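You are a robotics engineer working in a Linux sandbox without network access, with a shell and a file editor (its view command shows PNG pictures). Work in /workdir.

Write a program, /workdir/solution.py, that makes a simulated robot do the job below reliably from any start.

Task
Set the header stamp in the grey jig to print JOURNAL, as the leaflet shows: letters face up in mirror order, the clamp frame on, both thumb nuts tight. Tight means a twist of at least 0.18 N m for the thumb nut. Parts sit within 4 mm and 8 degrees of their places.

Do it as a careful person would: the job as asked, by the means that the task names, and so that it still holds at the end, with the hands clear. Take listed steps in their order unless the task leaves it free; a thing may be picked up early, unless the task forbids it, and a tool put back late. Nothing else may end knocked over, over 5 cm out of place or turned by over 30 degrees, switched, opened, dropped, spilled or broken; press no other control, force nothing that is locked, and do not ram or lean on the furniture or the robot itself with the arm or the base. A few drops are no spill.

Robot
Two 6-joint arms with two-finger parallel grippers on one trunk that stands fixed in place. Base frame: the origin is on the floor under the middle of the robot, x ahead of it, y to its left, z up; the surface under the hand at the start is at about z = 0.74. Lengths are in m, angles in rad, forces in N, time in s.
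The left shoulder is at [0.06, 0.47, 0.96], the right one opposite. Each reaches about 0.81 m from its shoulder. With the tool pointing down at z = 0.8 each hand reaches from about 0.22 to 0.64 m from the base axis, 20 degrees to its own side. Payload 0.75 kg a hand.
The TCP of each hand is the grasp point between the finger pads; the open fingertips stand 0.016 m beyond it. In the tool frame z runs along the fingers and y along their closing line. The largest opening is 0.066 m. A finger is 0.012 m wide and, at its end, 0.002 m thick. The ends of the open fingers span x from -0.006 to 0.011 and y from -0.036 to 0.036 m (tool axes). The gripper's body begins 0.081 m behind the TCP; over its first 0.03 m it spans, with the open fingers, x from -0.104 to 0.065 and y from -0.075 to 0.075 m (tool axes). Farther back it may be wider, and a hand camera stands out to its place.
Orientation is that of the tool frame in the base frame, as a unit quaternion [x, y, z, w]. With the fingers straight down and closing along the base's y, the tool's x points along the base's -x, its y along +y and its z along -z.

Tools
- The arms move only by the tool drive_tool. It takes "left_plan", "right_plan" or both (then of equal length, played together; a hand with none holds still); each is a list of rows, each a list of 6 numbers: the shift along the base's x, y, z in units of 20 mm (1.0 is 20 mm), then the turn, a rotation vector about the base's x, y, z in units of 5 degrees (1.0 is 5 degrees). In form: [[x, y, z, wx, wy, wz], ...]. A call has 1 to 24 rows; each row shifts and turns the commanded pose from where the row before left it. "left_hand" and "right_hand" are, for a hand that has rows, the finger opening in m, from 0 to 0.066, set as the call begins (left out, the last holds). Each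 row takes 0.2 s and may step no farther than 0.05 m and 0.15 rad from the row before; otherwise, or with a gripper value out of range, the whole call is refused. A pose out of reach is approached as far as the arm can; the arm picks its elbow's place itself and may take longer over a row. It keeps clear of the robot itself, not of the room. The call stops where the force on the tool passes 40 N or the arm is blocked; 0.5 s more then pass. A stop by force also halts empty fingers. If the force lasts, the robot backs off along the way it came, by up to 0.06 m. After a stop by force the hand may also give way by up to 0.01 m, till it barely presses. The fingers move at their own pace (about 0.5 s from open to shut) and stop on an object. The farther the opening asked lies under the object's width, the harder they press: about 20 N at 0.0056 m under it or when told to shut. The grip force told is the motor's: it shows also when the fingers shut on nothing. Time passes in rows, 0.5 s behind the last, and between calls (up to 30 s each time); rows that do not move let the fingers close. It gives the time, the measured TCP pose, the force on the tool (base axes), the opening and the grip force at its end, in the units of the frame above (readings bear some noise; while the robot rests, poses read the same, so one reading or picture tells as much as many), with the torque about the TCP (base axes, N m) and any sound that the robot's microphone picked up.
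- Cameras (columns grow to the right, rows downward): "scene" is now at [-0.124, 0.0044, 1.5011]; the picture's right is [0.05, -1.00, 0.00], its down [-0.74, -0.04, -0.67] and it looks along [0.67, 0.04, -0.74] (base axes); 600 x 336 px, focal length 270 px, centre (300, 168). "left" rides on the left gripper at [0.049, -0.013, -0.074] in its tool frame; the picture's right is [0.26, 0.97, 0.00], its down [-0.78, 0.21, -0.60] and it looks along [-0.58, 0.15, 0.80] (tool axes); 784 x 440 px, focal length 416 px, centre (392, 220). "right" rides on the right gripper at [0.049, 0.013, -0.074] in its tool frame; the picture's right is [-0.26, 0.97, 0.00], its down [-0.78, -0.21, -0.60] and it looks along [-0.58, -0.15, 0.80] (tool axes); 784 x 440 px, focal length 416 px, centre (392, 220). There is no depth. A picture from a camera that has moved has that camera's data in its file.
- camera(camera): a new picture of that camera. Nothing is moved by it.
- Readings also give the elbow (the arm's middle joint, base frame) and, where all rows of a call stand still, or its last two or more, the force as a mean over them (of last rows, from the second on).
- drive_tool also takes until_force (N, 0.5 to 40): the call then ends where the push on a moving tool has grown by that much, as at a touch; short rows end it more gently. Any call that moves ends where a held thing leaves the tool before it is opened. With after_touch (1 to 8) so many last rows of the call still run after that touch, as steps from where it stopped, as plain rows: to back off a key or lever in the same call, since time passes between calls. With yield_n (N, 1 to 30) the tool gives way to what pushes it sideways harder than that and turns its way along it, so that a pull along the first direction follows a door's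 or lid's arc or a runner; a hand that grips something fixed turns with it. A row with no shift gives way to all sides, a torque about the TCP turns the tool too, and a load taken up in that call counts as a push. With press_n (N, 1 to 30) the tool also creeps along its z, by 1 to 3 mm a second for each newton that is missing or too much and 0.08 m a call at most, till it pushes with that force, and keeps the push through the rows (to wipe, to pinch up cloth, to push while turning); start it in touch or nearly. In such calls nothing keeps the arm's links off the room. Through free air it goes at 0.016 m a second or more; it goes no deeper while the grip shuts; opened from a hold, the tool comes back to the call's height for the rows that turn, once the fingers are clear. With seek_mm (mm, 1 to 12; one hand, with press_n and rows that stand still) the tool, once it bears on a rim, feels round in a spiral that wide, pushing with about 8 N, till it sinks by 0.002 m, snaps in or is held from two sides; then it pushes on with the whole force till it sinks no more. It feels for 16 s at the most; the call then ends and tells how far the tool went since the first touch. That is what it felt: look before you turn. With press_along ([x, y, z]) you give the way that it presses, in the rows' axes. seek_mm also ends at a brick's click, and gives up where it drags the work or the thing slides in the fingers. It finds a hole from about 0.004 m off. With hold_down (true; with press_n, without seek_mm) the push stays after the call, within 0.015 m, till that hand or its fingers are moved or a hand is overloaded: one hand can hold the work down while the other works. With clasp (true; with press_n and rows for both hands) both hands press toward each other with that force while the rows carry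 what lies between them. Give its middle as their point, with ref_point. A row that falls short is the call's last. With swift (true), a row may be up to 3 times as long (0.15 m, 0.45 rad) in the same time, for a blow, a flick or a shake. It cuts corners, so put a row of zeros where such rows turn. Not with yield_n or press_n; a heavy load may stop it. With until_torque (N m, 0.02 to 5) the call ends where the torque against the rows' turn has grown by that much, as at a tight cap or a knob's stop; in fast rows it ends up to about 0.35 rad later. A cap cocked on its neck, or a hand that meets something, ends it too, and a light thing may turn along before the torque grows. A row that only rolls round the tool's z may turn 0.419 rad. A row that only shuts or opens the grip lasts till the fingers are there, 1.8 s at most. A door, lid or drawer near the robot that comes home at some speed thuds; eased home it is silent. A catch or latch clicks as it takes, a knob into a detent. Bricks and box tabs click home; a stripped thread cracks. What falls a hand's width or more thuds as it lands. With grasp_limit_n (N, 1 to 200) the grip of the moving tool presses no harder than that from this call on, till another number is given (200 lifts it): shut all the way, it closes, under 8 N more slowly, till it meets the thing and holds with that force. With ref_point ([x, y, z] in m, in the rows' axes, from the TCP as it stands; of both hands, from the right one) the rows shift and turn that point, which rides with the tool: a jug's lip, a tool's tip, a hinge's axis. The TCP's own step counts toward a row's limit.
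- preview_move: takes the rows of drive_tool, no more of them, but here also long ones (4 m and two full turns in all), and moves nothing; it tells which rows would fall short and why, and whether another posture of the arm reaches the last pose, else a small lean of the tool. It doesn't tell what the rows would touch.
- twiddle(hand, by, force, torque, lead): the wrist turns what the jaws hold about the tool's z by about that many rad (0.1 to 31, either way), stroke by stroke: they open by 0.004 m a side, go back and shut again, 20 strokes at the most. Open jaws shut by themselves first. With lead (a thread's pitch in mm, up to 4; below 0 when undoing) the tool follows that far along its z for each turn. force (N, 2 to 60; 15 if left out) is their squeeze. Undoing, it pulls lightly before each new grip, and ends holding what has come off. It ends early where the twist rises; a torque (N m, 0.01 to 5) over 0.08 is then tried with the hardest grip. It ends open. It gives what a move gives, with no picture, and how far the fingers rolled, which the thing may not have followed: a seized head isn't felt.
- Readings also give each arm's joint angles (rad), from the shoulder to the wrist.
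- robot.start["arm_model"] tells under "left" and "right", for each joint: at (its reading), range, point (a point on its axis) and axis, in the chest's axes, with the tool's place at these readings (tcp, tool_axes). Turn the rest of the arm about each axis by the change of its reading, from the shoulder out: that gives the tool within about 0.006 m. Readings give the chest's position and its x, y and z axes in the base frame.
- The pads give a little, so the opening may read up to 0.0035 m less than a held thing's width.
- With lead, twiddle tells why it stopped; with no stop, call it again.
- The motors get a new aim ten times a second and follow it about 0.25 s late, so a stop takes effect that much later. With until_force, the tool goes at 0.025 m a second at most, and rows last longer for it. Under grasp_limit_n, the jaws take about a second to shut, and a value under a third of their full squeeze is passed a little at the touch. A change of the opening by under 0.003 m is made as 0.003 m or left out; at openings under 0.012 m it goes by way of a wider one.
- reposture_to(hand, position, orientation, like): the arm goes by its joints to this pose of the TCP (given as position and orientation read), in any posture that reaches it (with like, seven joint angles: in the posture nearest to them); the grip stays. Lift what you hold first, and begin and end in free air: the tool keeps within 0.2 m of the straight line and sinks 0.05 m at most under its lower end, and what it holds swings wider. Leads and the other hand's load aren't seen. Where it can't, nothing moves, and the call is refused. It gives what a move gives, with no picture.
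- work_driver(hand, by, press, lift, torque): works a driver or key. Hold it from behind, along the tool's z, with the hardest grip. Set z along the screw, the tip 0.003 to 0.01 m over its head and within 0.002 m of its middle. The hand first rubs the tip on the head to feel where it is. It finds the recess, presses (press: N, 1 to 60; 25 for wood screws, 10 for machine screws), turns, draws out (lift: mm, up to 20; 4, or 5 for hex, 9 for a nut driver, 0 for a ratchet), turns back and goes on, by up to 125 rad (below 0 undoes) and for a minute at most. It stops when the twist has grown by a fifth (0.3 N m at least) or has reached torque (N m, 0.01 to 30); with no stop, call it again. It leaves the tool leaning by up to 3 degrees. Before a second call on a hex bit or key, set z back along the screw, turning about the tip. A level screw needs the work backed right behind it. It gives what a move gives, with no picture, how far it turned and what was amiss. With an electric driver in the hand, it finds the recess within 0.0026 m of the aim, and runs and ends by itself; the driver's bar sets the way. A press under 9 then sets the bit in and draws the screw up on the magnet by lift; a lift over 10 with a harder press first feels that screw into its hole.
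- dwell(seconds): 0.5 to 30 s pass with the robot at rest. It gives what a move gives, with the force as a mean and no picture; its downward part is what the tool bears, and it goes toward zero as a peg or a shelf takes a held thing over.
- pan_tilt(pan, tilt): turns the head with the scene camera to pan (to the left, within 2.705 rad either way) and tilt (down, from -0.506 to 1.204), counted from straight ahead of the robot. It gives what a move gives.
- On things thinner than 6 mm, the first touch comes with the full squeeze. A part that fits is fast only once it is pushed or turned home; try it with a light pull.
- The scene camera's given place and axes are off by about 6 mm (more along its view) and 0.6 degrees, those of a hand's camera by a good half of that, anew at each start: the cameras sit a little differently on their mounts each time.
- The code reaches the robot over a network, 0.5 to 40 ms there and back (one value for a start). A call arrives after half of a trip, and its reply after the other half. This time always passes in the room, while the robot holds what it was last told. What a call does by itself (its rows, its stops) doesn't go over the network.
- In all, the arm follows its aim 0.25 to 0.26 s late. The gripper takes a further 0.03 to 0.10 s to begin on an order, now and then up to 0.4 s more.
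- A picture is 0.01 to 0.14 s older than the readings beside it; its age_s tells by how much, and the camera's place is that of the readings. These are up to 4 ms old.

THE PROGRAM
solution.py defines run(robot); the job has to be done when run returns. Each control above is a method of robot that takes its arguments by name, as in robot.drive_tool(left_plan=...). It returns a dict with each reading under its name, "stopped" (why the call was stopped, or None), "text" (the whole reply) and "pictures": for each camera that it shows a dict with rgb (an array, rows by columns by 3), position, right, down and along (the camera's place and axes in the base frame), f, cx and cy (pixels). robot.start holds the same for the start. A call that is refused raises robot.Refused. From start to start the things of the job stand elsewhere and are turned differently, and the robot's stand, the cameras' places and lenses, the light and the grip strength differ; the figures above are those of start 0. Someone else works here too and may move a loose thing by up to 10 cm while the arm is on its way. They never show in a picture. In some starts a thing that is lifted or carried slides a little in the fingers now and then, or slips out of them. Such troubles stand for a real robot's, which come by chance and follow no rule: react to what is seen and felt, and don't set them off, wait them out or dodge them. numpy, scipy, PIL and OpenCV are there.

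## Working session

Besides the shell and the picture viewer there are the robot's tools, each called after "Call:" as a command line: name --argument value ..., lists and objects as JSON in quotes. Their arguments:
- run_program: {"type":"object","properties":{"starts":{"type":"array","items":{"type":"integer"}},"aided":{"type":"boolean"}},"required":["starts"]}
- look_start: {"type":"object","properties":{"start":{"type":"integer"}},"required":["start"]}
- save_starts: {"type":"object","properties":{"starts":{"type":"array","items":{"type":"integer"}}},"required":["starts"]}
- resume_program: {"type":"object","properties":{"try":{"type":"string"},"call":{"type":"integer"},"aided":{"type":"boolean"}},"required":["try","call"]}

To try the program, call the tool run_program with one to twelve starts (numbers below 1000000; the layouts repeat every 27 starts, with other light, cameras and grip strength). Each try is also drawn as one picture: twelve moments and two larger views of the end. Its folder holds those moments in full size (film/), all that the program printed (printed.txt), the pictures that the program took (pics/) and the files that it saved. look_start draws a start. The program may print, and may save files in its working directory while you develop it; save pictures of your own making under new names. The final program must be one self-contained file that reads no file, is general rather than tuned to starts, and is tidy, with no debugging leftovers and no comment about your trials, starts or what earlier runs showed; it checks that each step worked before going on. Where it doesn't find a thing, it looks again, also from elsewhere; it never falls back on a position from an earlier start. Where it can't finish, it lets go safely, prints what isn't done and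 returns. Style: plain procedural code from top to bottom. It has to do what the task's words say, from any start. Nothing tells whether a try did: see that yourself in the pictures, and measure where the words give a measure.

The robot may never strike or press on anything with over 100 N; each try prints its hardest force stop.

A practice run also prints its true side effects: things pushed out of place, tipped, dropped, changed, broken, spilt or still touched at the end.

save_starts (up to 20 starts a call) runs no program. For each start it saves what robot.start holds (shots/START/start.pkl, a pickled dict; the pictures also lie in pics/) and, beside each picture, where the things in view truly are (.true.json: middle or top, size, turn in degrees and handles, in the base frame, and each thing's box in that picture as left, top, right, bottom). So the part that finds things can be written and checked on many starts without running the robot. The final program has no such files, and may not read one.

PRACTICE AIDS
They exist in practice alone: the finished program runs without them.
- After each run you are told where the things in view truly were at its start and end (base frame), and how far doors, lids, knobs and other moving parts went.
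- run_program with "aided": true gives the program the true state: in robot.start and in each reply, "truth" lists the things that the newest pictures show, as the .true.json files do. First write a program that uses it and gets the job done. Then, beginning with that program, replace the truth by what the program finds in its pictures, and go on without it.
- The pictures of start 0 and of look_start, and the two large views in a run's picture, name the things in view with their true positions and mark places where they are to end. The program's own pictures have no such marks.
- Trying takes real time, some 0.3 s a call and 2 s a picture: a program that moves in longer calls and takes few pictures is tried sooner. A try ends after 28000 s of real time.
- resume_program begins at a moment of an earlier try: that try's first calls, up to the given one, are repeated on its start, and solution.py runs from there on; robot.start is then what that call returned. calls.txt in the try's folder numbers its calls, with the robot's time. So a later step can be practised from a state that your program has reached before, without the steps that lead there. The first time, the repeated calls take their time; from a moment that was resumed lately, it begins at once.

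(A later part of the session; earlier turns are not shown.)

```bash
cd /workdir; wc -l runs/021_start9/log.txt; grep -v "miss\|stamp left\|stamp right" runs/021_start9/log.txt | cut -c1-200 | head -150
```

```text
2787 runs/021_start9/log.txt
[231 0s] PART R real 2s cpu 2s
[237 490s]   noticed first nut FALLEN 494.2 -99.2 777.2 30.3 -0.5 -0.0 lean 30 | truth-est [ 9.9  4.5 -0.8] yaw -8.0 tilt 151
[240 526s]   noticed R FALLEN 551.6 185.0 753.3 72.9 7.2 9.9 lean 73 | truth-est [ 7.3  2.5 -1.1] yaw -0.5 tilt 73
[240 526s]  SEATED R False 44.3 218.4 -16.7 72.9 7.2 9.9 in stamp 44.2 217.8 13.3 72.9 7.2 9.9
[240 526s]  plan R left cost 42.4 final False w 20.0 tool in part [-0.  10.8 26.9] z [ 0.   -0.98 -0.17] x [-0.   0.2 -1. ] to 357.2 -18.4 748.0 29.6 110.4 110.4 lean 90
[242 560s]   refind R True score 0.87 alike 0.78 n 44 moved 0.1 0.3 -0.3 -0.1 0.0 0.1 | truth-est [ 7.1  2.2 -0.8] yaw -0.6 tilt 73
[242 560s]   noticed L FALLEN 524.4 68.4 786.7 80.9 82.4 -61.7 lean 107 | truth-est [ 34.7   7.4 -18.9] yaw 60.8 tilt 52
[242 560s]   noticed second nut FALLEN 442.7 115.2 754.1 0.0 -179.9 0.3 lean 180 | truth-est [ 7.3  2.8 -1.6] yaw -19.1 tilt 180
[242 560s]  SEATED R False 44.4 218.7 -17.0 72.9 7.3 10.0 in stamp 44.3 218.1 13.0 72.9 7.3 10.0
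[243 592s]    line_up True -0.3 -1.3 -0.2 -0.1 -0.1 -0.1 z 17.0
[244 593s]    sink -0.3 -1.3 0.1 -0.1 -0.1 -0.1 in stamp 44.0 216.9 13.2 72.8 7.2 9.9
[245 594s]    fingers 0 -> 18.9 force 24.7
[245 594s]  plan left left cost 42.4 final False w 20.0 tool in part [-0.6  9.8 27.5] z [-0.   -0.98 -0.17] x [ 0.   0.2 -1. ] to 357.2 -18.4 748.0 29.6 110.4 110.4 lean 90
[248 603s]   grip True score 0.86 alike 0.00 n 57 moved 0.2 -0.5 -0.3 4.7 -2.1 0.3 gap 18.9 | truth-est [ 8.   1.  -1.3] yaw -41.8 tilt 91
[249 605s]    line_up True -0.4 1.3 -0.8 0.3 0.1 -0.2 z 13.0
[250 606s]    sink 0.9 -1.0 5.9 -0.3 -0.2 -0.0 in stamp -149.1 13.4 11.3 29.3 110.5 110.1
[251 607s]    fingers 35.0 -> 34.8 force 0.1
[253 610s]    fingers 66.0 -> 65.9 force 0.1
[254 610s]   noticed R FALLEN 358.4 -19.7 750.9 27.7 105.9 113.6 lean 86 | truth-est [ 7.4  2.4 -4.1] yaw 0.5 tilt 90
[254 610s]  SEATED R False -148.9 13.7 -19.1 27.7 105.9 113.6 in stamp -148.9 13.1 10.9 27.7 105.9 113.6
[254 610s]  plan R left cost 10.4 final False w 20.0 tool in part [ 0.   8.4 32.1] z [-0.   -0.77 -0.64] x [-0.  -0.6  0.8] to 361.6 -5.0 741.8 10.2 10.2 89.6 lean 13
[257 627s]   refind R True score 0.82 alike 0.54 n 98 moved 0.1 -0.6 -1.4 -0.7 0.6 0.0 | truth-est [ 7.3  3.  -2.4] yaw 0.3 tilt 90
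[257 627s]   noticed N FALLEN 459.5 -34.0 769.3 179.9 4.0 3.9 lean 178 | truth-est [ 5.8 11.   3.1] yaw 0.7 tilt 180
[257 627s]  SEATED R False -149.0 13.1 -20.6 28.2 106.9 113.1 in stamp -149.0 12.6 9.4 28.1 106.9 113.1
[259 661s]    line_up True -0.5 0.3 0.0 0.2 0.0 0.1 z 13.4
[260 662s]    sink -1.1 0.9 -0.1 0.3 0.2 -0.0 in stamp -150.1 13.4 9.3 28.5 106.8 113.4
[261 663s]    fingers 0 -> 18.9 force 24.8
[261 663s]  plan left left cost 8.7 final False w 20.0 tool in part [ 1.1  8.3 31.7] z [ 0.   -0.76 -0.64] x [ 0.  -0.6  0.8] to 361.6 -5.0 741.8 10.2 10.2 89.6 lean 13
[263 671s]   grip True score 0.65 alike 0.00 n 41 moved 1.1 -0.1 1.3 0.8 -1.5 -0.5 gap 18.9 | truth-est [ 6.8  3.9 -2.8] yaw 0.1 tilt 16
[264 672s]    line_up True 0.1 -0.0 0.1 0.1 0.1 -0.0 z 6.8
[265 673s]    sink 0.7 -0.5 5.7 0.2 -0.3 -0.3 in stamp -145.1 27.3 5.0 10.2 9.8 89.3
[266 674s]    fingers 35.0 -> 35.1 force 0.0
[268 678s]    fingers 66.0 -> 65.9 force 0.1
[269 678s]   noticed N  360.3 -3.9 740.1 0.0 -0.1 89.7 lean 0 | truth-est [ 7.7  1.9 -0.6] yaw 0.3 tilt 0
[275 694s]   noticed R FALLEN 337.0 84.8 748.2 2.2 128.4 123.7 lean 92 | truth-est [7.3 3.7 1.4] yaw 0.5 tilt 90
[275 694s]  SEATED R False -170.4 118.2 -21.8 2.3 128.4 123.7 in stamp -170.5 117.7 8.2 2.2 128.4 123.7
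[275 694s]  plan R left cost 11.1 final False w 20.0 tool in part [ 0.   9.4 32.1] z [-0.   -0.77 -0.64] x [-0.  -0.6  0.8] to 395.0 -76.6 741.8 13.0 0.0 0.0 lean 13
[277 709s]   refind R True score 0.79 alike 0.43 n 95 moved 0.2 1.9 1.9 -0.8 -0.1 0.5 | truth-est [ 7.3  1.8 -0.3] yaw 0.0 tilt 90
[277 709s]  SEATED R False -170.0 120.0 -19.9 1.6 129.4 123.0 in stamp -170.1 119.4 10.1 1.6 129.4 123.0
[278 726s]    line_up True 0.6 0.3 0.2 -0.2 0.1 0.3 z 14.1
[279 727s]    sink -0.1 0.8 1.0 -0.0 0.1 0.4 in stamp -170.1 120.2 11.2 1.2 129.7 123.2
[280 728s]    fingers 0 -> 18.9 force 24.4
[280 728s]  plan left left cost 8.8 final False w 20.0 tool in part [-0.4 10.5 33.5] z [-0.   -0.77 -0.64] x [ 0.  -0.6  0.8] to 395.0 -76.6 741.8 13.0 0.0 0.0 lean 13
[283 739s]   grip True score 0.68 alike 0.00 n 38 moved -0.1 -0.3 -0.4 -0.2 -0.6 -0.0 gap 18.9 | truth-est [ 7.7  2.1 -0.1] yaw 0.2 tilt 10
[284 741s]    line_up True 1.3 2.0 -0.8 0.2 0.2 0.1 z 6.8
[285 742s]    sink 1.3 0.7 2.6 0.0 0.1 0.2 in stamp -111.0 -43.2 1.9 13.0 0.1 0.2
[286 743s]    fingers 35.0 -> 35.1 force 0.2
[288 746s]    fingers 66.0 -> 65.9 force 0.0
[289 746s]   noticed A  395.9 -77.0 739.6 -0.4 -0.0 -180.0 lean 0 | truth-est [ 8.1  3.  -0.1] yaw -0.0 tilt 0
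[296 769s]   noticed R FALLEN 487.4 -61.8 809.4 -179.8 -1.1 -1.5 lean 179 | truth-est [27.3  2.7 -6.9] yaw -22.6 tilt 0
[296 769s]  SEATED R False -19.8 -28.4 39.4 -179.8 -1.0 -1.5 in stamp -19.8 -29.1 69.4 -179.8 -1.1 -1.5
[296 769s]  plan R right cost 52.6 final False w 15.9 tool in part [-12.1   0.    3.6] z [0.64 0.   0.77] x [ 0.8  0.  -0.6] to 282.6 -37.1 755.1 51.8 89.7 -43.5 lean 100
[299 791s]   refind R False score 0.62 alike 0.23 n 46 moved 2.5 -2.3 0.2 0.3 -1.7 -1.3 | truth-est [24.3  4.9 -7.1] yaw -22.8 tilt 0
[318 894s]   noticed R FALLEN 447.9 -25.1 751.4 1.6 75.4 0.3 lean 75 | truth-est [2.1 2.4 0.4] yaw -1.3 tilt 180
[318 894s]  SEATED R False -59.2 8.3 -18.6 1.6 75.4 0.3 in stamp -59.2 7.6 11.4 1.6 75.4 0.3
[318 894s]  plan R right cost 47.8 final False w 15.9 tool in part [-11.   0.  12.] z [ 1. -0. -0.] x [ 0. -0.  1.] to 282.6 -37.1 755.1 51.8 89.7 -43.5 lean 100
[322 924s]   refind R False score 0.48 alike -0.05 n 92 moved -0.9 -0.5 2.9 -1.8 0.0 0.2 | truth-est [ 3.   2.7 -2.5] yaw -0.1 tilt 180
[363 1302s]   noticed R FALLEN 458.7 -26.8 773.6 -179.1 0.8 0.6 lean 179 | truth-est [ 7.4  3.6 -1.1] yaw -46.9 tilt 180
[363 1302s]  SEATED R False -48.5 6.6 3.6 -179.1 0.9 0.6 in stamp -48.5 5.8 33.6 -179.1 0.8 0.6
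[363 1302s]  plan R left cost 51.7 final False w 15.9 tool in part [-7.1  0.   3.6] z [0.64 0.   0.77] x [ 0.8  0.  -0.6] to 277.1 32.6 755.1 -26.1 97.4 21.9 lean 100
[367 1344s]   refind R True score 0.91 alike 0.90 n 71 moved -0.2 1.2 -1.0 -0.1 -0.1 -0.3 | truth-est [ 7.5  2.4 -0.1] yaw -34.8 tilt 180
[367 1344s]  SEATED R False -48.6 7.7 2.6 -179.3 1.3 0.4 in stamp -48.6 7.0 32.6 -179.3 1.2 0.4
[368 1346s]    line_up True -0.2 -0.4 -2.4 0.1 0.5 0.2 z 36.6
[369 1347s]    sink 0.6 -0.7 0.2 -0.2 0.1 -0.0 in stamp -48.1 6.3 32.8 -179.4 1.2 0.5
[370 1348s]    fingers 0 -> 15.1 force 24.9
[370 1348s]  plan left left cost 47.5 final False w 15.9 tool in part [-6.5  0.8  3.7] z [0.64 0.   0.77] x [ 0.8  0.  -0.6] to 277.1 32.6 755.1 -26.1 97.4 21.9 lean 100
[373 1361s]   grip True score 0.89 alike 0.00 n 30 moved 0.1 0.9 -0.1 0.4 1.5 0.6 gap 15.1 | truth-est [6.8 1.5 0.5] yaw -2.2 tilt 101
[374 1362s]    ! drive_tool None left hand out of reach, approached as far as the arm can: row 4 (row 4: the arm would meet the robot's body; short by 0.003 m and 0.0 rad)
[375 1364s]    ! drive_tool None left hand out of reach, approached as far as the arm can: row 4 (row 4: the arm would meet the robot's body; short by 0.005 m and 0.0 rad)
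[375 1364s]    line_up False 1.5 -1.7 9.4 -0.0 -0.1 0.1 z 20.1
[376 1365s]    ! drive_tool None left hand out of reach, approached as far as the arm can: row 3 (row 3: the arm would meet the robot's body; short by 0.004 m and 0.0 rad)
[376 1365s]    sink 0.9 -0.6 15.8 0.2 -0.1 0.1 in stamp -229.2 64.4 28.4 -26.1 97.3 22.2
[376 1365s]  plan left left cost 47.6 final False w 15.9 tool in part [-6.6  0.2  3.1] z [ 0.63 -0.02  0.78] x [ 0.8 -0.  -0.6] to 277.1 32.6 755.1 -26.1 97.4 21.9 lean 100
[378 1371s]   grip True score 0.93 alike 0.00 n 30 moved 0.1 0.1 -0.1 -0.1 0.2 0.2 gap 15.1 | truth-est [6.9 1.8 0.2] yaw -0.8 tilt 99
[379 1373s]    ! drive_tool None left hand out of reach, approached as far as the arm can: row 3 (row 3: the arm would meet the robot's body; short by 0.003 m and 0.0 rad)
[380 1374s]    ! drive_tool None left hand out of reach, approached as far as the arm can: row 4 (row 4: the arm would meet the robot's body; short by 0.004 m and 0.0 rad)
[380 1374s]    line_up False 1.9 -3.3 9.7 -0.3 -0.2 0.1 z 20.1
[381 1376s]    ! drive_tool None left hand out of reach, approached as far as the arm can: row 3 (row 3: the arm would meet the robot's body; short by 0.005 m and 0.0 rad)
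[381 1376s]    sink 0.5 -3.8 17.2 -0.3 -0.1 -0.2 in stamp -229.6 61.3 29.8 -26.3 97.4 21.5
[381 1376s]  plan left left cost 47.6 final False w 15.9 tool in part [-6.7  0.1  2.9] z [ 0.63 -0.02  0.78] x [ 0.8  0.  -0.6] to 277.1 32.6 755.1 -26.1 97.4 21.9 lean 100
[383 1382s]   grip False score 0.90 alike 0.00 n 25 moved 0.1 0.0 -0.1 0.0 0.0 0.0 gap 15.1 | truth-est [6.9 1.1 0.5] yaw -0.2 tilt 99
[384 1384s]    ! drive_tool None left hand out of reach, approached as far as the arm can: row 4 (row 4: the arm would meet the robot's body; short by 0.004 m and 0.0 rad)
[385 1386s]    ! drive_tool None left hand out of reach, approached as far as the arm can: row 3 (row 3: the arm would meet the robot's body; short by 0.003 m and 0.0 rad)
[385 1386s]    line_up False 1.7 -2.6 10.5 -0.3 -0.0 -0.0 z 20.1
[386 1387s]    sink 0.9 -0.5 12.4 0.3 0.0 -0.0 in stamp -229.2 64.6 25.0 -25.9 97.4 22.2
[386 1387s]  plan left left cost 47.6 final False w 15.9 tool in part [-6.7  0.1  2.9] z [ 0.63 -0.02  0.78] x [ 0.8  0.  -0.6] to 277.1 32.6 755.1 -26.1 97.4 21.9 lean 100
[388 1394s]   grip False score 0.92 alike 0.00 n 25 moved -0.0 -0.0 0.0 -0.1 0.2 -0.1 gap 15.1 | truth-est [6.6 1.1 1.2] yaw -0.5 tilt 99
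[389 1396s]    ! drive_tool None left hand out of reach, approached as far as the arm can: row 4 (row 4: the arm would meet the robot's body; short by 0.005 m and 0.0 rad)
[390 1397s]    ! drive_tool None left hand out of reach, approached as far as the arm can: row 3 (row 3: the arm would meet the robot's body; short by 0.005 m and 0.0 rad)
[390 1397s]    line_up False 2.0 -2.2 9.9 -0.3 0.1 0.5 z 20.1
[391 1399s]    ! drive_tool None left hand out of reach, approached as far as the arm can: row 4 (row 4: the arm would meet the robot's body; short by 0.005 m and 0.0 rad)
[391 1399s]    sink 1.6 -2.3 16.9 -0.1 -0.1 0.2 in stamp -228.5 62.8 29.5 -26.4 97.3 21.9
[391 1399s]  plan left left cost 47.6 final False w 15.9 tool in part [-6.7  0.1  2.9] z [ 0.63 -0.02  0.78] x [ 0.8  0.  -0.6] to 277.1 32.6 755.1 -26.1 97.4 21.9 lean 100
[393 1405s]   grip False score 0.90 alike 0.00 n 25 moved 0.0 0.0 0.0 -0.1 0.0 0.0 gap 15.1 | truth-est [6.7 1.1 0.4] yaw -0.1 tilt 99
[394 1407s]    ! drive_tool None left hand out of reach, approached as far as the arm can: row 3 (row 3: the arm would meet the robot's body; short by 0.003 m and 0.0 rad)
[395 1408s]    ! drive_tool None left hand out of reach, approached as far as the arm can: row 3 (row 3: the arm would meet the robot's body; short by 0.003 m and 0.0 rad)
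[395 1408s]    line_up False 1.6 -0.1 8.3 -0.0 0.1 0.1 z 20.1
[396 1409s]    ! drive_tool None left hand out of reach, approached as far as the arm can: row 4 (row 4: the arm would meet the robot's body; short by 0.003 m and 0.0 rad)
[396 1409s]    sink 1.3 1.1 10.8 0.5 0.0 0.3 in stamp -228.8 66.2 23.3 -26.0 97.3 22.5
[396 1409s]  plan left left cost 47.6 final False w 15.9 tool in part [-6.7  0.1  2.9] z [ 0.63 -0.02  0.78] x [ 0.8  0.  -0.6] to 277.1 32.6 755.1 -26.1 97.4 21.9 lean 100
[398 1415s]   grip False score 0.93 alike 0.00 n 26 moved -0.3 -0.1 -0.6 -0.2 -0.1 -0.2 gap 15.1 | truth-est [ 7.1  1.2 -0. ] yaw -0.3 tilt 102
[399 1416s]    ! drive_tool None left hand out of reach, approached as far as the arm can: row 3 (row 3: the arm would meet the robot's body; short by 0.003 m and 0.0 rad)
[400 1418s]    ! drive_tool None left hand out of reach, approached as far as the arm can: row 4 (row 4: the arm would meet the robot's body; short by 0.004 m and 0.0 rad)
[400 1418s]    line_up False 2.4 -2.5 10.1 -0.4 -0.1 0.3 z 20.1
[401 1419s]    ! drive_tool None left hand out of reach, approached as far as the arm can: row 4 (row 4: the arm would meet the robot's body; short by 0.005 m and 0.0 rad)
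[401 1419s]    sink 2.1 -1.0 16.0 -0.2 0.1 0.3 in stamp -228.0 64.1 28.5 -26.5 97.6 22.0
[401 1419s]  plan left left cost 47.6 final False w 15.9 tool in part [-6.7  0.1  2.9] z [ 0.63 -0.02  0.78] x [ 0.8  0.  -0.6] to 277.1 32.6 755.1 -26.1 97.4 21.9 lean 100
[403 1426s]   grip True score 0.93 alike 0.00 n 30 moved -0.3 -0.1 -0.6 -0.5 0.3 -0.1 gap 15.1 | truth-est [ 7.   1.  -0.1] yaw -0.6 tilt 102
[404 1428s]    line_up True 2.6 -0.6 1.4 -0.4 0.0 -0.0 z 20.1
[405 1429s]    ! drive_tool None left hand out of reach, approached as far as the arm can: row 1 (row 1: the arm would meet the robot's body; short by 0.004 m and 0.0 rad)
[405 1429s]    sink 2.6 -0.4 8.7 -0.3 0.1 0.0 in stamp -227.5 64.7 21.3 -26.4 97.6 21.7
[406 1430s]    fingers 30.9 -> 31.3 force 0.1
[408 1434s]    fingers 66.0 -> 65.9 force 0.1
[414 1446s]   noticed R FALLEN 279.1 29.0 753.8 -24.9 96.0 20.4 lean 98 | truth-est [7.6 2.2 0.6] yaw 0.4 tilt 100
[414 1446s]   noticed N  404.4 -29.9 741.4 -0.1 0.0 93.3 lean 0 | truth-est [ 9.6  1.9 -0.9] yaw -1.3 tilt 0
[414 1446s]  SEATED R False -228.1 62.4 -16.2 -24.8 96.0 20.5 in stamp -228.1 61.6 13.8 -24.9 96.0 20.5
[414 1446s]  plan R left cost 13.7 final False w 15.9 tool in part [-9.   0.  30.3] z [ 0.82 -0.   -0.57] x [ 0.6 -0.   0.8] to 393.6 55.0 743.1 0.0 13.0 0.0 lean 13
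[416 1460s]   refind R True score 0.84 alike 0.47 n 109 moved -1.1 -1.1 0.9 0.0 1.7 -0.5 | truth-est [8.6 3.4 0.1] yaw -0.1 tilt 100
[416 1460s]  SEATED R False -229.1 61.3 -15.3 -24.2 97.7 20.6 in stamp -229.2 60.5 14.7 -24.3 97.7 20.6
[422 1473s]    line_up True -0.3 0.2 -0.8 0.0 -0.1 -0.1 z 18.7
[423 1473s]    sink -1.5 0.7 0.2 0.0 0.1 -0.2 in stamp -230.6 61.2 14.9 -24.1 97.9 20.6
[424 1475s]    fingers 0 -> 0.0 force 20.4
[425 1476s]    fingers 30.9 -> 29.4 force 0.1
[431 1489s]   noticed R FALLEN 264.0 16.5 747.8 30.8 109.7 108.8 lean 90 | truth-est [8.3 2.5 0.4] yaw 1.1 tilt 90
[431 1489s]  SEATED R False -243.1 49.8 -22.2 30.9 109.7 108.8 in stamp -243.2 49.0 7.8 30.8 109.7 108.8
[431 1489s]  plan R left cost 10.9 final False w 20.0 tool in part [ 0.   9.4 32.1] z [-0.   -0.77 -0.64] x [-0.  -0.6  0.8] to 331.6 10.0 741.8 10.2 10.2 89.6 lean 13
[433 1500s]   refind R True score 0.90 alike 0.49 n 95 moved 0.6 -0.3 0.3 0.3 0.2 1.1 | truth-est [8.  2.6 0. ] yaw -0.3 tilt 90
[433 1500s]  SEATED R False -242.5 49.5 -22.0 30.3 110.2 109.8 in stamp -242.5 48.7 8.0 30.2 110.3 109.8
[434 1504s]    line_up True -1.3 -0.6 0.6 0.0 0.1 -0.2 z 12.0
[435 1505s]    sink -1.6 -0.0 1.6 -0.1 0.1 -0.4 in stamp -244.1 48.7 9.6 30.6 110.2 109.5
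[436 1506s]    fingers 0 -> 18.9 force 24.8
[436 1506s]  plan left left cost 8.7 final False w 20.0 tool in part [-0.7 11.1 31.3] z [-0.   -0.76 -0.65] x [ 0.  -0.6  0.8] to 331.6 10.0 741.8 10.2 10.2 89.6 lean 13
[437 1514s]    ! drive_tool None left hand out of reach, approached as far as the arm can: row 20 (row 20: the arm would meet the robot's body; short by 0.011 m and 0.017 rad)
[438 1514s]   grip True score 0.88 alike 0.00 n 37 moved -0.7 -0.1 -0.3 0.7 -0.3 -0.5 gap 18.9 | truth-est [ 7.7  1.4 -0.7] yaw -0.3 tilt 13
[439 1516s]    ! drive_tool None left hand out of reach, approached as far as the arm can: row 1 (row 1: the arm would meet the robot's body; short by 0.007 m and 0.035 rad)
[440 1516s]    ! drive_tool None left hand out of reach, approached as far as the arm can: row 2 (row 2: the arm would meet the robot's body; short by 0.011 m and 0.017 rad)
[440 1516s]    line_up False 5.4 -7.6 32.7 -1.7 -0.4 0.3 z 6.8
[441 1519s]    ! drive_tool None left hand out of reach, approached as far as the arm can: row 9 (row 9: the arm would meet the robot's body; short by 0.005 m and 0.0 rad)
[441 1519s]    sink 7.4 -9.6 41.9 -2.4 -0.9 0.6 in stamp -168.2 32.9 41.2 7.6 11.5 90.0
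[441 1519s]  plan left left cost 8.7 final False w 20.0 tool in part [-0.2 10.3 31.8] z [-0.01 -0.76 -0.65] x [ 0.  -0.7  0.8] to 331.6 10.0 741.8 10.2 10.2 89.6 lean 13
[443 1525s]   grip True score 0.83 alike 0.00 n 38 moved 0.0 -0.0 -0.4 0.7 0.0 -0.1 gap 18.9 | truth-est [ 7.8  1.9 -0.4] yaw -0.1 tilt 13
[444 1526s]    ! drive_tool None left hand out of reach, approached as far as the arm can: row 2 (row 2: the arm would meet the robot's body; short by 0.012 m and 0.017 rad)
[445 1527s]    ! drive_tool None left hand out of reach, approached as far as the arm can: row 2 (row 2: the arm would meet the robot's body; short by 0.009 m and 0.017 rad)
[445 1527s]    line_up False 10.1 -8.5 33.9 -2.6 -0.6 0.8 z 6.8
[446 1530s]    ! drive_tool None left hand out of reach, approached as far as the arm can: row 10 (row 10: the arm would meet the robot's body; short by 0.004 m and 0.0 rad)
[446 1530s]    sink 10.4 -6.8 40.4 -2.3 -0.7 0.9 in stamp -165.2 35.7 39.7 7.7 11.5 90.2
[446 1530s]  plan left left cost 8.7 final False w 20.0 tool in part [ 0.2 10.4 32.2] z [-0.02 -0.76 -0.65] x [ 0.  -0.7  0.8] to 331.6 10.0 741.8 10.2 10.2 89.6 lean 13
[448 1537s]   grip True score 0.87 alike 0.00 n 37 moved -0.0 -0.2 -1.3 0.1 0.1 0.1 gap 18.9 | truth-est [7.7 2.  1.6] yaw 0.3 tilt 13
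[449 1538s]    ! drive_tool None left hand out of reach, approached as far as the arm can: row 2 (row 2: the arm would meet the robot's body; short by 0.011 m and 0.017 rad)
[450 1539s]    ! drive_tool None left hand out of reach, approached as far as the arm can: row 2 (row 2: the arm would meet the robot's body; short by 0.011 m and 0.017 rad)
```

```bash
cd /workdir && grep -E "PART|DONE|noticed|LABEL|ROW|fingers 0|NONE|Trace|END|force|SEATED . True" runs/021_start9/log.txt | grep -v "fingers [1-9]" | cut -c1-170 | tail -n +22 | head -150
```

```text
[436 1506s]    fingers 0 -> 18.9 force 24.8
[475 1590s]   noticed R FALLEN 293.9 -100.9 746.0 38.0 105.4 103.1 lean 91 | truth-est [8.5 3.2 2.4] yaw 1.1 tilt 90
[482 1614s]    fingers 0 -> 18.9 force 25.0
[497 1646s]   noticed R  308.4 -70.6 742.2 0.2 -0.0 31.1 lean 0 | truth-est [ 8.6  2.7 -2.7] yaw -1.1 tilt 0
[502 1657s]    fingers 0 -> 18.9 force 25.6
[518 1689s]    fingers 0 -> 18.9 force 25.1
[524 1704s]    ! drive_tool stopped in row 4 (right hand): the force on the tool passed its limit at 40 N (the readings are from after the stop); the commanded pose is no
[539 1732s]    fingers 0 -> 18.9 force 24.4
[547 1752s]    ! drive_tool stopped in row 5 (right hand): the force on the tool passed its limit at 40 N (the readings are from after the stop); the commanded pose is no
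[561 1777s]    fingers 0 -> 18.9 force 24.9
[629 1920s]    fingers 0 -> 18.9 force 25.5
[641 1949s] DONE R False
[641 1949s] PART N real 2693s cpu 1184s
[644 1958s]  LABEL N False 405.8 -30.6 740.7 -0.3 0.2 92.6
[652 1978s]    fingers 0 -> 18.9 force 25.4
[722 2112s]    fingers 0 -> 18.9 force 25.0
[784 2222s]    fingers 0 -> 18.9 force 25.2
[847 2330s]    fingers 0 -> 18.9 force 24.9
[908 2438s]    fingers 0 -> 18.9 force 24.9
[971 2548s]    fingers 0 -> 18.9 force 24.8
[1029 2651s]    fingers 0 -> 18.9 force 25.0
[1051 2696s]    ! drive_tool stopped in row 3 (right hand): the force on the tool passed its limit at 40 N (the readings are from after the stop); the commanded pose is n
[1056 2706s]    ! drive_tool stopped in row 3 (right hand): the force on the tool passed its limit at 40 N (the readings are from after the stop); the commanded pose is n
[1061 2722s]    ! drive_tool stopped in row 5 (right hand): the force on the tool passed its limit at 40 N (the readings are from after the stop); the commanded pose is n
[1074 2742s]    fingers 0 -> 18.9 force 24.8
[1134 2848s]    fingers 0 -> 18.9 force 24.4
[1194 2971s]    fingers 0 -> 18.9 force 25.2
[1256 3082s]    fingers 0 -> 18.9 force 24.9
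[1316 3204s]    fingers 0 -> 18.9 force 24.9
[1377 3311s]    fingers 0 -> 18.9 force 24.7
[1441 3423s]    fingers 0 -> 18.9 force 24.7
[1494 3517s] DONE N False
[1494 3517s] PART A real 4682s cpu 1381s
[1499 3527s]    fingers 0 -> 18.9 force 24.7
[1588 3777s] DONE A False
[1588 3777s] PART R real 5096s cpu 1578s
[1647 3872s] DONE R False
[1648 3875s] END real 5265s cpu 1644s
```

View /workdir/runs/021_start9/film.png

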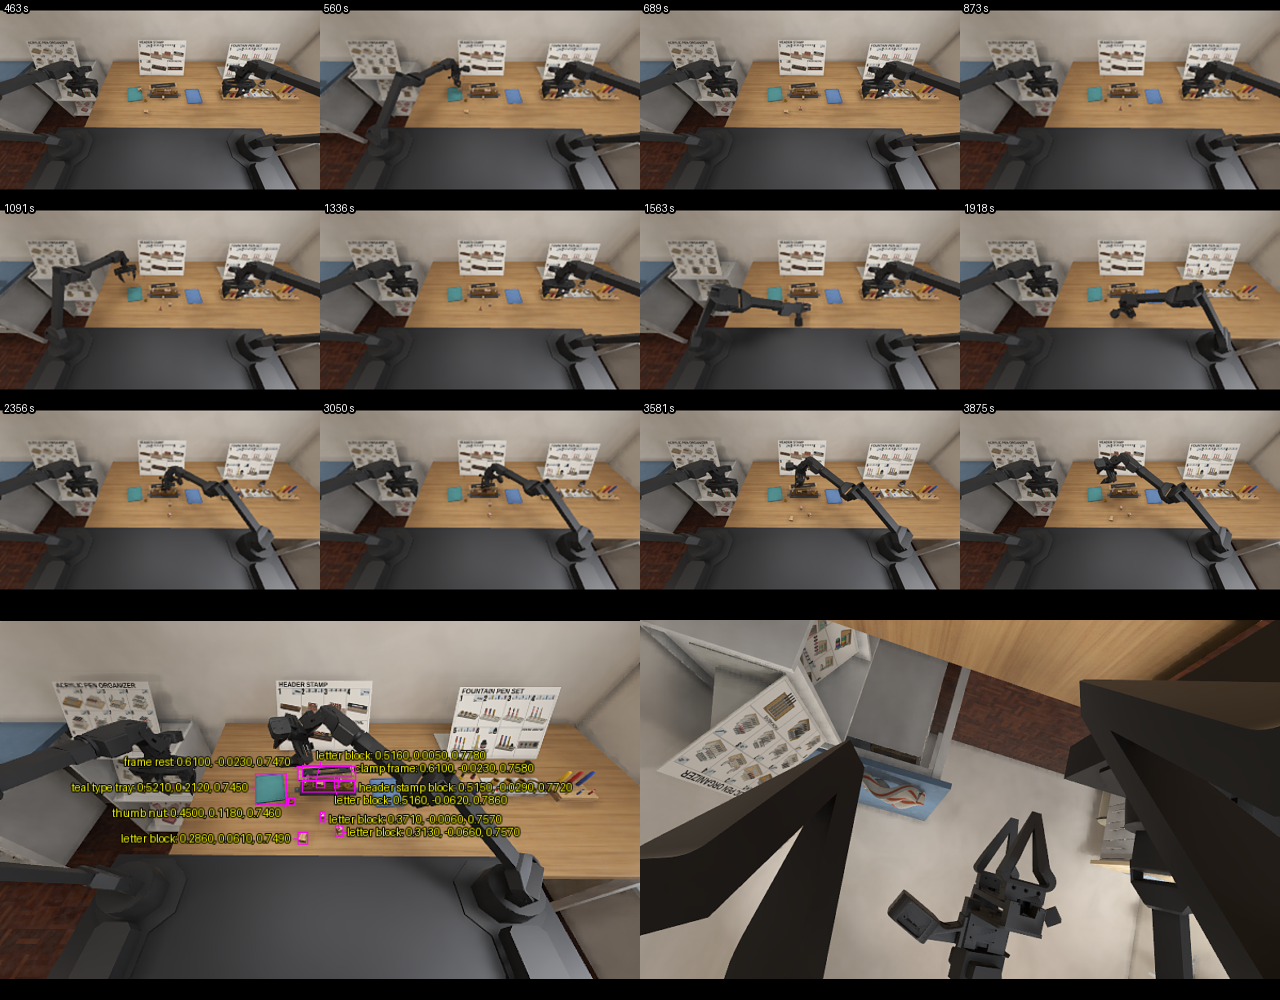

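```bash
cd /workdir && awk '/^\[497 /,/^\[575 /' runs/021_start9/log.txt | cut -c1-230
```

```text
[497 1646s]   stamp right True score 0.89 alike 0.00 n 115 seen-model 0.2 -0.1 0.0 0.0 -0.1 0.0 rest 0.2 -0.1 0.0 0.0 -0.1 0.0
[497 1646s]   noticed R  308.4 -70.6 742.2 0.2 -0.0 31.1 lean 0 | truth-est [ 8.6  2.7 -2.7] yaw -1.1 tilt 0
[497 1646s]  SEATED R False -198.8 -37.3 -27.8 0.2 -0.0 31.1 in stamp -198.8 -38.1 2.2 0.2 -0.0 31.1
[497 1646s]  plan R right cost 5.0 final True w 20.0 tool in part [ 0.   1.2 35.6] z [-0.    0.26 -0.97] x [-0.   1.   0.3] to 507.2 -33.4 770.0 0.0 0.0 -0.0 lean 0
[498 1654s]     travel right True [315. -82. 831.] miss 1.4 0.3 -0.1 -0.2 -0.3 0.1 gap 65.9
[499 1654s]   refind R True score 0.77 alike 0.89 n 128 moved 0.6 0.4 -0.9 -0.7 -0.0 0.7 | truth-est [ 8.1  2.1 -1.8] yaw -1.7 tilt 0
[499 1654s]  SEATED R False -198.2 -36.9 -28.7 -0.5 0.1 31.8 in stamp -198.2 -37.8 1.3 -0.5 0.1 31.8
[500 1656s]       miss -0.0 -0.3 -1.3 -0.3 0.3 -0.2 elbow 1.44
[500 1656s]    line_up True -0.2 -0.5 -1.3 -0.3 0.3 -0.2 z 5.3
[501 1656s]    sink -0.1 -0.6 0.1 -0.3 0.3 -0.0 in stamp -198.3 -38.3 1.4 -0.7 0.5 31.7
[502 1657s]    fingers 0 -> 18.9 force 25.6
[502 1657s]  plan right right cost 3.1 final True w 20.0 tool in part [ 1.6  1.6 35.8] z [ 0.    0.26 -0.96] x [0.  1.  0.3] to 507.2 -33.4 770.0 0.0 0.0 -0.0 lean 0
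[503 1662s]     travel right True [509. -32. 861.] miss -0.9 -2.1 -5.8 -0.6 0.4 -0.0 gap 18.9
[504 1662s]   stamp right True score 0.80 alike 0.00 n 162 seen-model 0.7 0.4 0.1 0.3 -0.4 0.1 rest 0.6 0.3 0.1 0.2 -0.4 0.1
[504 1662s]   grip True score 0.67 alike 0.00 n 81 moved 0.5 2.4 -4.1 4.6 2.0 -0.5 gap 18.9 | truth-est [ 7.8  1.5 -0.6] yaw 0.6 tilt 4
[504 1662s]  plan right right cost 11.1 final False w 20.0 tool in part [-0.4  2.3 39.8] z [ 0.03  0.18 -0.98] x [-0.   1.   0.2] to 305.0 -65.0 740.0 -0.0 -0.0 -150.0 lean 0
[506 1675s]     travel right True [306. -67. 805.] miss -0.3 2.7 5.0 -1.1 0.3 0.2 gap 18.9
[507 1675s]   grip True score 0.60 alike 0.00 n 81 moved 0.2 0.1 0.4 0.3 0.5 -0.1 gap 18.9 | truth-est [ 7.1  1.8 -0.8] yaw -0.1 tilt 3
[508 1677s]       miss 0.9 1.4 0.9 0.1 -0.3 -0.2 elbow 1.20
[508 1677s]    line_up True 1.1 1.5 0.9 0.1 -0.3 -0.2 z 5.0
[509 1678s]    sink 1.4 0.9 3.8 0.2 -0.1 -0.2 in stamp -200.8 -31.6 1.3 0.2 0.3 -150.1
[510 1678s]    fingers 35.0 -> 34.8 force 0.0
[511 1681s]     travel right True [306. -67. 805.] miss 1.0 -0.8 0.8 0.3 -0.0 0.0 gap 34.8
[512 1682s]    fingers 66.0 -> 65.9 force 0.0
[513 1682s]   refind R True score 0.72 alike 0.93 n 139 moved -1.0 -0.3 -0.3 -0.3 0.1 0.5 | truth-est [ 7.7  2.4 -0.5] yaw -0.4 tilt 0
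[513 1682s]  SEATED R False -201.8 -31.0 -29.0 0.0 -0.0 -149.6 in stamp -201.8 -31.9 1.0 0.0 -0.0 -149.6
[513 1682s]  plan R right cost 5.0 final True w 20.0 tool in part [ 0.   1.2 35.6] z [-0.    0.26 -0.97] x [-0.   1.   0.3] to 507.2 -33.4 770.0 0.0 0.0 -0.0 lean 0
[514 1685s]     travel right True [299. -53. 831.] miss -0.4 0.3 -0.2 -0.3 -0.1 -0.3 gap 65.9
[515 1685s]   refind R True score 0.85 alike 0.89 n 128 moved -0.3 0.4 -0.4 0.6 0.1 0.2 | truth-est [ 8.   2.2 -0.1] yaw -0.6 tilt 0
[515 1685s]  SEATED R False -202.2 -30.7 -29.4 0.1 0.8 -149.4 in stamp -202.1 -31.5 0.6 0.1 0.8 -149.4
[516 1687s]       miss -0.1 0.5 0.5 0.2 0.3 0.1 elbow 1.20
[516 1687s]    line_up True -0.3 0.6 0.5 0.2 0.3 0.1 z 4.6
[517 1688s]    sink -0.1 0.0 0.8 0.2 0.3 0.1 in stamp -202.2 -31.5 1.4 -0.2 1.1 -149.3
[518 1689s]    fingers 0 -> 18.9 force 25.1
[518 1689s]  plan right right cost 3.0 final True w 20.0 tool in part [-0.5  1.5 36. ] z [-0.    0.25 -0.97] x [-0.   1.   0.3] to 507.2 -33.4 770.0 0.0 0.0 -0.0 lean 0
[520 1699s]     travel right True [507. -32. 861.] miss -0.4 -3.3 -5.7 -0.5 0.7 -0.1 gap 18.9
[521 1699s]   stamp right True score 0.80 alike 0.00 n 161 seen-model 0.4 0.4 0.2 0.3 -0.4 0.1 rest 0.4 0.4 0.2 0.3 -0.4 0.1
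[521 1699s]   grip True score 0.70 alike 0.00 n 72 moved -0.1 0.4 -0.3 1.6 -0.7 -0.1 gap 18.9 | truth-est [ 6.8  1.8 -0.5] yaw 0.1 tilt 1
[522 1701s]       miss -2.8 -0.1 -3.7 0.3 -0.1 0.2 elbow 0.22
[523 1703s]       miss -1.3 -0.9 4.8 0.1 -0.4 -0.1 elbow 0.18
[523 1703s]    line_up True -1.1 -0.8 4.8 0.1 -0.4 -0.1 z 67.0
[524 1704s]    ! drive_tool stopped in row 4 (right hand): the force on the tool passed its limit at 40 N (the readings are from after the stop); the commanded pose is now the measured one stops so far: 1, the hardest at 40 N | st
[524 1704s]    line_up False 5.8 7.6 49.4 2.2 -3.0 0.0 z 41.0
[524 1704s]  plan right right cost 11.2 final False w 20.0 tool in part [-0.   2.  36.2] z [-0.01  0.23 -0.97] x [-0.   1.   0.2] to 305.0 -65.0 740.0 -0.0 -0.0 -150.0 lean 0
[525 1712s]    ! drive_tool None stops so far: 1, the hardest at 40 N
[526 1715s]    ! drive_tool None stops so far: 1, the hardest at 40 N
[526 1715s]     travel right True [306. -67. 801.] miss 1.7 1.9 16.8 -1.2 0.3 0.3 gap 18.9
[527 1715s]   grip True score 0.64 alike 0.00 n 81 moved 0.5 -1.2 -2.1 -2.1 -0.9 0.8 gap 18.9 | truth-est [ 8.1  2.1 -1.1] yaw -1.1 tilt 4
[528 1718s]    ! drive_tool None stops so far: 1, the hardest at 40 N
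[528 1718s]       miss 0.2 0.4 2.6 -0.0 -0.2 -0.1 elbow 1.25
[529 1720s]    ! drive_tool None stops so far: 1, the hardest at 40 N
[529 1720s]       miss 0.1 0.1 0.5 -0.1 -0.2 -0.2 elbow 1.25
[529 1720s]    line_up True 0.2 0.0 0.5 -0.1 -0.2 -0.2 z 5.0
[530 1721s]    ! drive_tool None stops so far: 1, the hardest at 40 N
[530 1721s]    sink 1.1 -0.3 3.3 -0.2 0.0 0.0 in stamp -201.0 -32.8 0.8 -0.1 -0.3 -149.9
[531 1722s]    ! drive_tool None stops so far: 1, the hardest at 40 N
[531 1722s]    fingers 35.0 -> 35.1 force 0.2
[532 1724s]    ! drive_tool None stops so far: 1, the hardest at 40 N
[532 1724s]     travel right True [306. -67. 801.] miss 1.1 -0.7 0.3 0.1 -0.0 -0.0 gap 35.1
[533 1725s]    ! drive_tool None stops so far: 1, the hardest at 40 N
[533 1725s]    fingers 66.0 -> 65.9 force 0.0
[534 1725s]   refind R True score 0.79 alike 0.92 n 130 moved 0.0 0.2 -0.4 0.1 0.1 -0.3 | truth-est [7.8 2.1 0.1] yaw -0.7 tilt 0
[534 1725s]  SEATED R False -201.0 -31.7 -29.6 -0.2 -0.0 -150.3 in stamp -201.0 -32.5 0.4 -0.2 -0.0 -150.3
[534 1725s]  plan R right cost 5.0 final True w 20.0 tool in part [ 0.   1.2 35.6] z [-0.    0.26 -0.97] x [-0.   1.   0.3] to 507.2 -33.4 770.0 0.0 0.0 -0.0 lean 0
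[535 1729s]    ! drive_tool None stops so far: 1, the hardest at 40 N
[535 1729s]     travel right True [300. -53. 831.] miss -2.1 -0.4 -0.5 -0.4 0.2 0.1 gap 65.9
[536 1729s]   refind R True score 0.83 alike 0.90 n 128 moved 0.1 0.1 0.1 0.6 -0.0 0.3 | truth-est [7.7 2.1 0.1] yaw -1.0 tilt 0
[536 1729s]  SEATED R False -200.9 -31.6 -29.6 0.1 0.7 -150.0 in stamp -200.9 -32.4 0.4 0.1 0.7 -150.0
[537 1730s]    ! drive_tool None stops so far: 1, the hardest at 40 N
[537 1730s]       miss -0.5 0.6 0.0 0.1 0.2 0.0 elbow 1.20
[537 1730s]    line_up True -0.6 0.7 0.0 0.1 0.2 0.0 z 4.4
[538 1731s]    ! drive_tool None stops so far: 1, the hardest at 40 N
[538 1731s]    sink -0.2 0.2 0.2 0.1 0.2 0.0 in stamp -201.1 -32.2 0.6 -0.1 0.9 -149.9
[539 1732s]    ! drive_tool None stops so far: 1, the hardest at 40 N
[539 1732s]    fingers 0 -> 18.9 force 24.4
[539 1732s]  plan right right cost 3.0 final True w 20.0 tool in part [-0.1  1.2 35.4] z [-0.    0.26 -0.97] x [0.  1.  0.3] to 507.2 -33.4 770.0 0.0 0.0 -0.0 lean 0
[540 1739s]    ! drive_tool None stops so far: 1, the hardest at 40 N
[541 1742s]    ! drive_tool None stops so far: 1, the hardest at 40 N
[541 1742s]     travel right True [507. -32. 860.] miss 1.4 -2.3 -7.6 -0.6 0.7 -0.3 gap 18.9
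[542 1742s]   stamp right True score 0.80 alike 0.00 n 158 seen-model 0.7 0.6 0.0 0.3 -0.3 0.1 rest 0.6 0.6 0.0 0.3 -0.3 0.1
[542 1742s]   grip True score 0.67 alike 0.00 n 73 moved 0.1 0.9 -0.6 2.7 -0.3 -0.1 gap 18.9 | truth-est [ 6.6  1.7 -0.3] yaw -0.6 tilt 2
[543 1744s]    ! drive_tool None stops so far: 1, the hardest at 40 N
[543 1744s]       miss -4.6 -2.0 -0.9 -0.1 0.2 -0.1 elbow 0.19
[544 1746s]    ! drive_tool None stops so far: 1, the hardest at 40 N
[544 1746s]       miss -3.3 -2.5 -0.0 -0.0 -0.0 -0.1 elbow 0.19
[545 1748s]    ! drive_tool None stops so far: 1, the hardest at 40 N
[545 1748s]       miss -3.8 -2.5 -3.2 0.2 0.2 0.2 elbow 0.21
[546 1750s]    ! drive_tool None stops so far: 1, the hardest at 40 N
[546 1750s]       miss -0.1 0.0 26.2 1.4 -1.7 0.1 elbow 0.17
[547 1752s]    ! drive_tool stopped in row 5 (right hand): the force on the tool passed its limit at 40 N (the readings are from after the stop); the commanded pose is now the measured one stops so far: 2, the hardest at 40 N | st
[547 1752s]    line_up False 1.6 0.9 23.5 1.4 -1.7 0.1 z 67.0
[547 1752s]  plan right right cost 11.2 final False w 20.0 tool in part [ 0.  2. 36.] z [-0.01  0.21 -0.98] x [0.  1.  0.2] to 305.0 -65.0 740.0 -0.0 -0.0 -150.0 lean 0
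[548 1759s]    ! drive_tool None stops so far: 2, the hardest at 40 N
[549 1762s]    ! drive_tool None stops so far: 2, the hardest at 40 N
[549 1762s]     travel right True [306. -67. 801.] miss 1.0 0.7 -5.9 0.5 -0.1 -0.3 gap 18.9
[550 1762s]   grip True score 0.71 alike 0.00 n 73 moved -0.0 0.2 -0.6 -0.2 -0.1 -0.3 gap 18.9 | truth-est [ 8.   1.9 -0.1] yaw -0.4 tilt 1
[551 1764s]    ! drive_tool None stops so far: 2, the hardest at 40 N
[551 1764s]       miss -0.4 -1.0 -0.0 -0.0 0.1 0.1 elbow 1.25
[551 1764s]    line_up True -0.4 -1.0 -0.0 -0.0 0.1 0.1 z 5.0
[552 1765s]    ! drive_tool None stops so far: 2, the hardest at 40 N
[552 1765s]    sink -0.5 -2.2 2.5 -0.4 0.2 0.1 in stamp -202.7 -34.7 0.0 -0.4 -0.4 -149.8
[553 1766s]    ! drive_tool None stops so far: 2, the hardest at 40 N
[553 1766s]    fingers 35.0 -> 34.8 force 0.1
[554 1768s]    ! drive_tool None stops so far: 2, the hardest at 40 N
[554 1768s]     travel right True [306. -67. 801.] miss -0.7 -0.0 0.4 -0.1 -0.3 0.0 gap 34.8
[555 1770s]    ! drive_tool None stops so far: 2, the hardest at 40 N
[555 1770s]    fingers 66.0 -> 65.9 force 0.0
[556 1770s]   refind R True score 0.76 alike 0.93 n 129 moved -0.1 0.1 -0.0 0.1 -0.0 0.4 | truth-est [7.5 2.  0.5] yaw -0.5 tilt 0
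[556 1770s]  SEATED R False -202.8 -33.7 -30.0 -0.3 -0.3 -149.5 in stamp -202.8 -34.6 -0.0 -0.3 -0.3 -149.5
[556 1770s]  plan R right cost 5.0 final True w 20.0 tool in part [ 0.   1.2 35.6] z [-0.    0.26 -0.97] x [-0.   1.   0.3] to 507.2 -33.4 770.0 0.0 0.0 -0.0 lean 0
[557 1773s]    ! drive_tool None stops so far: 2, the hardest at 40 N
[557 1773s]     travel right True [298. -55. 831.] miss 0.2 -0.0 0.1 0.1 0.1 -0.1 gap 65.9
[558 1773s]   refind R True score 0.78 alike 0.89 n 128 moved 0.3 0.2 0.4 0.7 0.0 -0.0 | truth-est [7.2 1.9 0.1] yaw -0.5 tilt 0
[558 1773s]  SEATED R False -202.5 -33.5 -29.6 -0.1 0.6 -149.5 in stamp -202.5 -34.3 0.4 -0.1 0.6 -149.5
[559 1775s]    ! drive_tool None stops so far: 2, the hardest at 40 N
[559 1775s]       miss -1.2 0.2 -1.3 -0.2 0.1 0.3 elbow 1.21
[559 1775s]    line_up True -1.2 0.0 -1.3 -0.2 0.1 0.3 z 4.4
[560 1776s]    ! drive_tool None stops so far: 2, the hardest at 40 N
[560 1776s]    sink -1.1 0.1 -0.8 -0.1 -0.0 0.0 in stamp -203.5 -34.2 -0.4 -0.1 0.5 -149.4
[561 1777s]    ! drive_tool None stops so far: 2, the hardest at 40 N
[561 1777s]    fingers 0 -> 18.9 force 24.9
[561 1777s]  plan right right cost 4.0 final True w 20.0 tool in part [ 0.9  0.7 34.6] z [-0.    0.26 -0.97] x [0.  1.  0.3] to 507.2 -33.4 770.0 0.0 0.0 -0.0 lean 0
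[562 1783s]    ! drive_tool None stops so far: 2, the hardest at 40 N
[563 1786s]    ! drive_tool None stops so far: 2, the hardest at 40 N
[563 1786s]     travel right True [508. -33. 860.] miss 1.0 -2.6 -2.6 -0.2 0.3 -0.2 gap 18.9
[564 1786s]   stamp right True score 0.83 alike 0.00 n 162 seen-model 0.4 0.3 0.3 0.3 -0.4 0.1 rest 0.4 0.3 0.3 0.2 -0.4 0.1
[564 1786s]   grip True score 0.70 alike 0.00 n 67 moved 0.2 0.0 -0.3 1.0 1.0 0.1 gap 18.9 | truth-est [ 7.4  2.3 -0.5] yaw -0.9 tilt 0
[565 1788s]    ! drive_tool None stops so far: 2, the hardest at 40 N
[565 1788s]       miss -1.1 -0.4 -2.0 -0.4 0.7 0.0 elbow 0.28
[566 1790s]    ! drive_tool None stops so far: 2, the hardest at 40 N
[566 1790s]       miss 1.4 -1.6 -0.9 -0.1 0.0 -0.0 elbow 0.31
[567 1792s]    ! drive_tool None stops so far: 2, the hardest at 40 N
[567 1792s]       miss -0.9 0.3 -1.6 -0.1 0.3 0.2 elbow 0.30
[567 1792s]    line_up True -1.0 0.3 -1.6 -0.1 0.3 0.2 z 67.0
[568 1794s]    ! drive_tool None stops so far: 2, the hardest at 40 N
[568 1794s]       miss -3.9 9.8 9.4 1.1 -1.2 0.5 elbow 0.38
[569 1795s]    ! drive_tool None stops so far: 2, the hardest at 40 N
[569 1795s]       miss -5.5 6.6 0.4 0.1 0.1 0.9 elbow 0.35
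[570 1797s]    ! drive_tool None stops so far: 2, the hardest at 40 N
[570 1797s]       miss -5.1 6.0 -0.6 0.4 -0.0 0.6 elbow 0.37
[571 1799s]    ! drive_tool None stops so far: 2, the hardest at 40 N
[571 1799s]       miss -5.0 2.8 -1.0 -0.3 0.5 0.5 elbow 0.35
[572 1800s]    ! drive_tool None stops so far: 2, the hardest at 40 N
[572 1800s]       miss -0.8 1.3 0.6 -0.1 0.2 -0.2 elbow 0.35
[573 1802s]    ! drive_tool None stops so far: 2, the hardest at 40 N
[573 1802s]       miss 1.4 -0.7 1.9 0.1 -0.1 -0.0 elbow 0.36
[573 1802s]    line_up False 1.5 -0.7 1.9 0.1 -0.1 -0.0 z 41.0
[573 1802s]  plan right right cost 2.7 final True w 20.0 tool in part [ 0.   1.3 34.9] z [ 0.02  0.24 -0.97] x [0.  1.  0.2] to 507.2 -33.4 770.0 0.0 0.0 -0.0 lean 0
[574 1805s]    ! drive_tool None stops so far: 2, the hardest at 40 N
[574 1805s]     travel right True [507. -32. 860.] miss 13.1 -16.3 -7.1 -0.9 0.1 -1.5 gap 18.9
[575 1805s]   stamp right True score 0.73 alike 0.00 n 199 seen-model 0.0 0.3 0.2 0.4 0.0 -0.0 rest -0.0 0.3 0.2 0.3 0.0 -0.0
```

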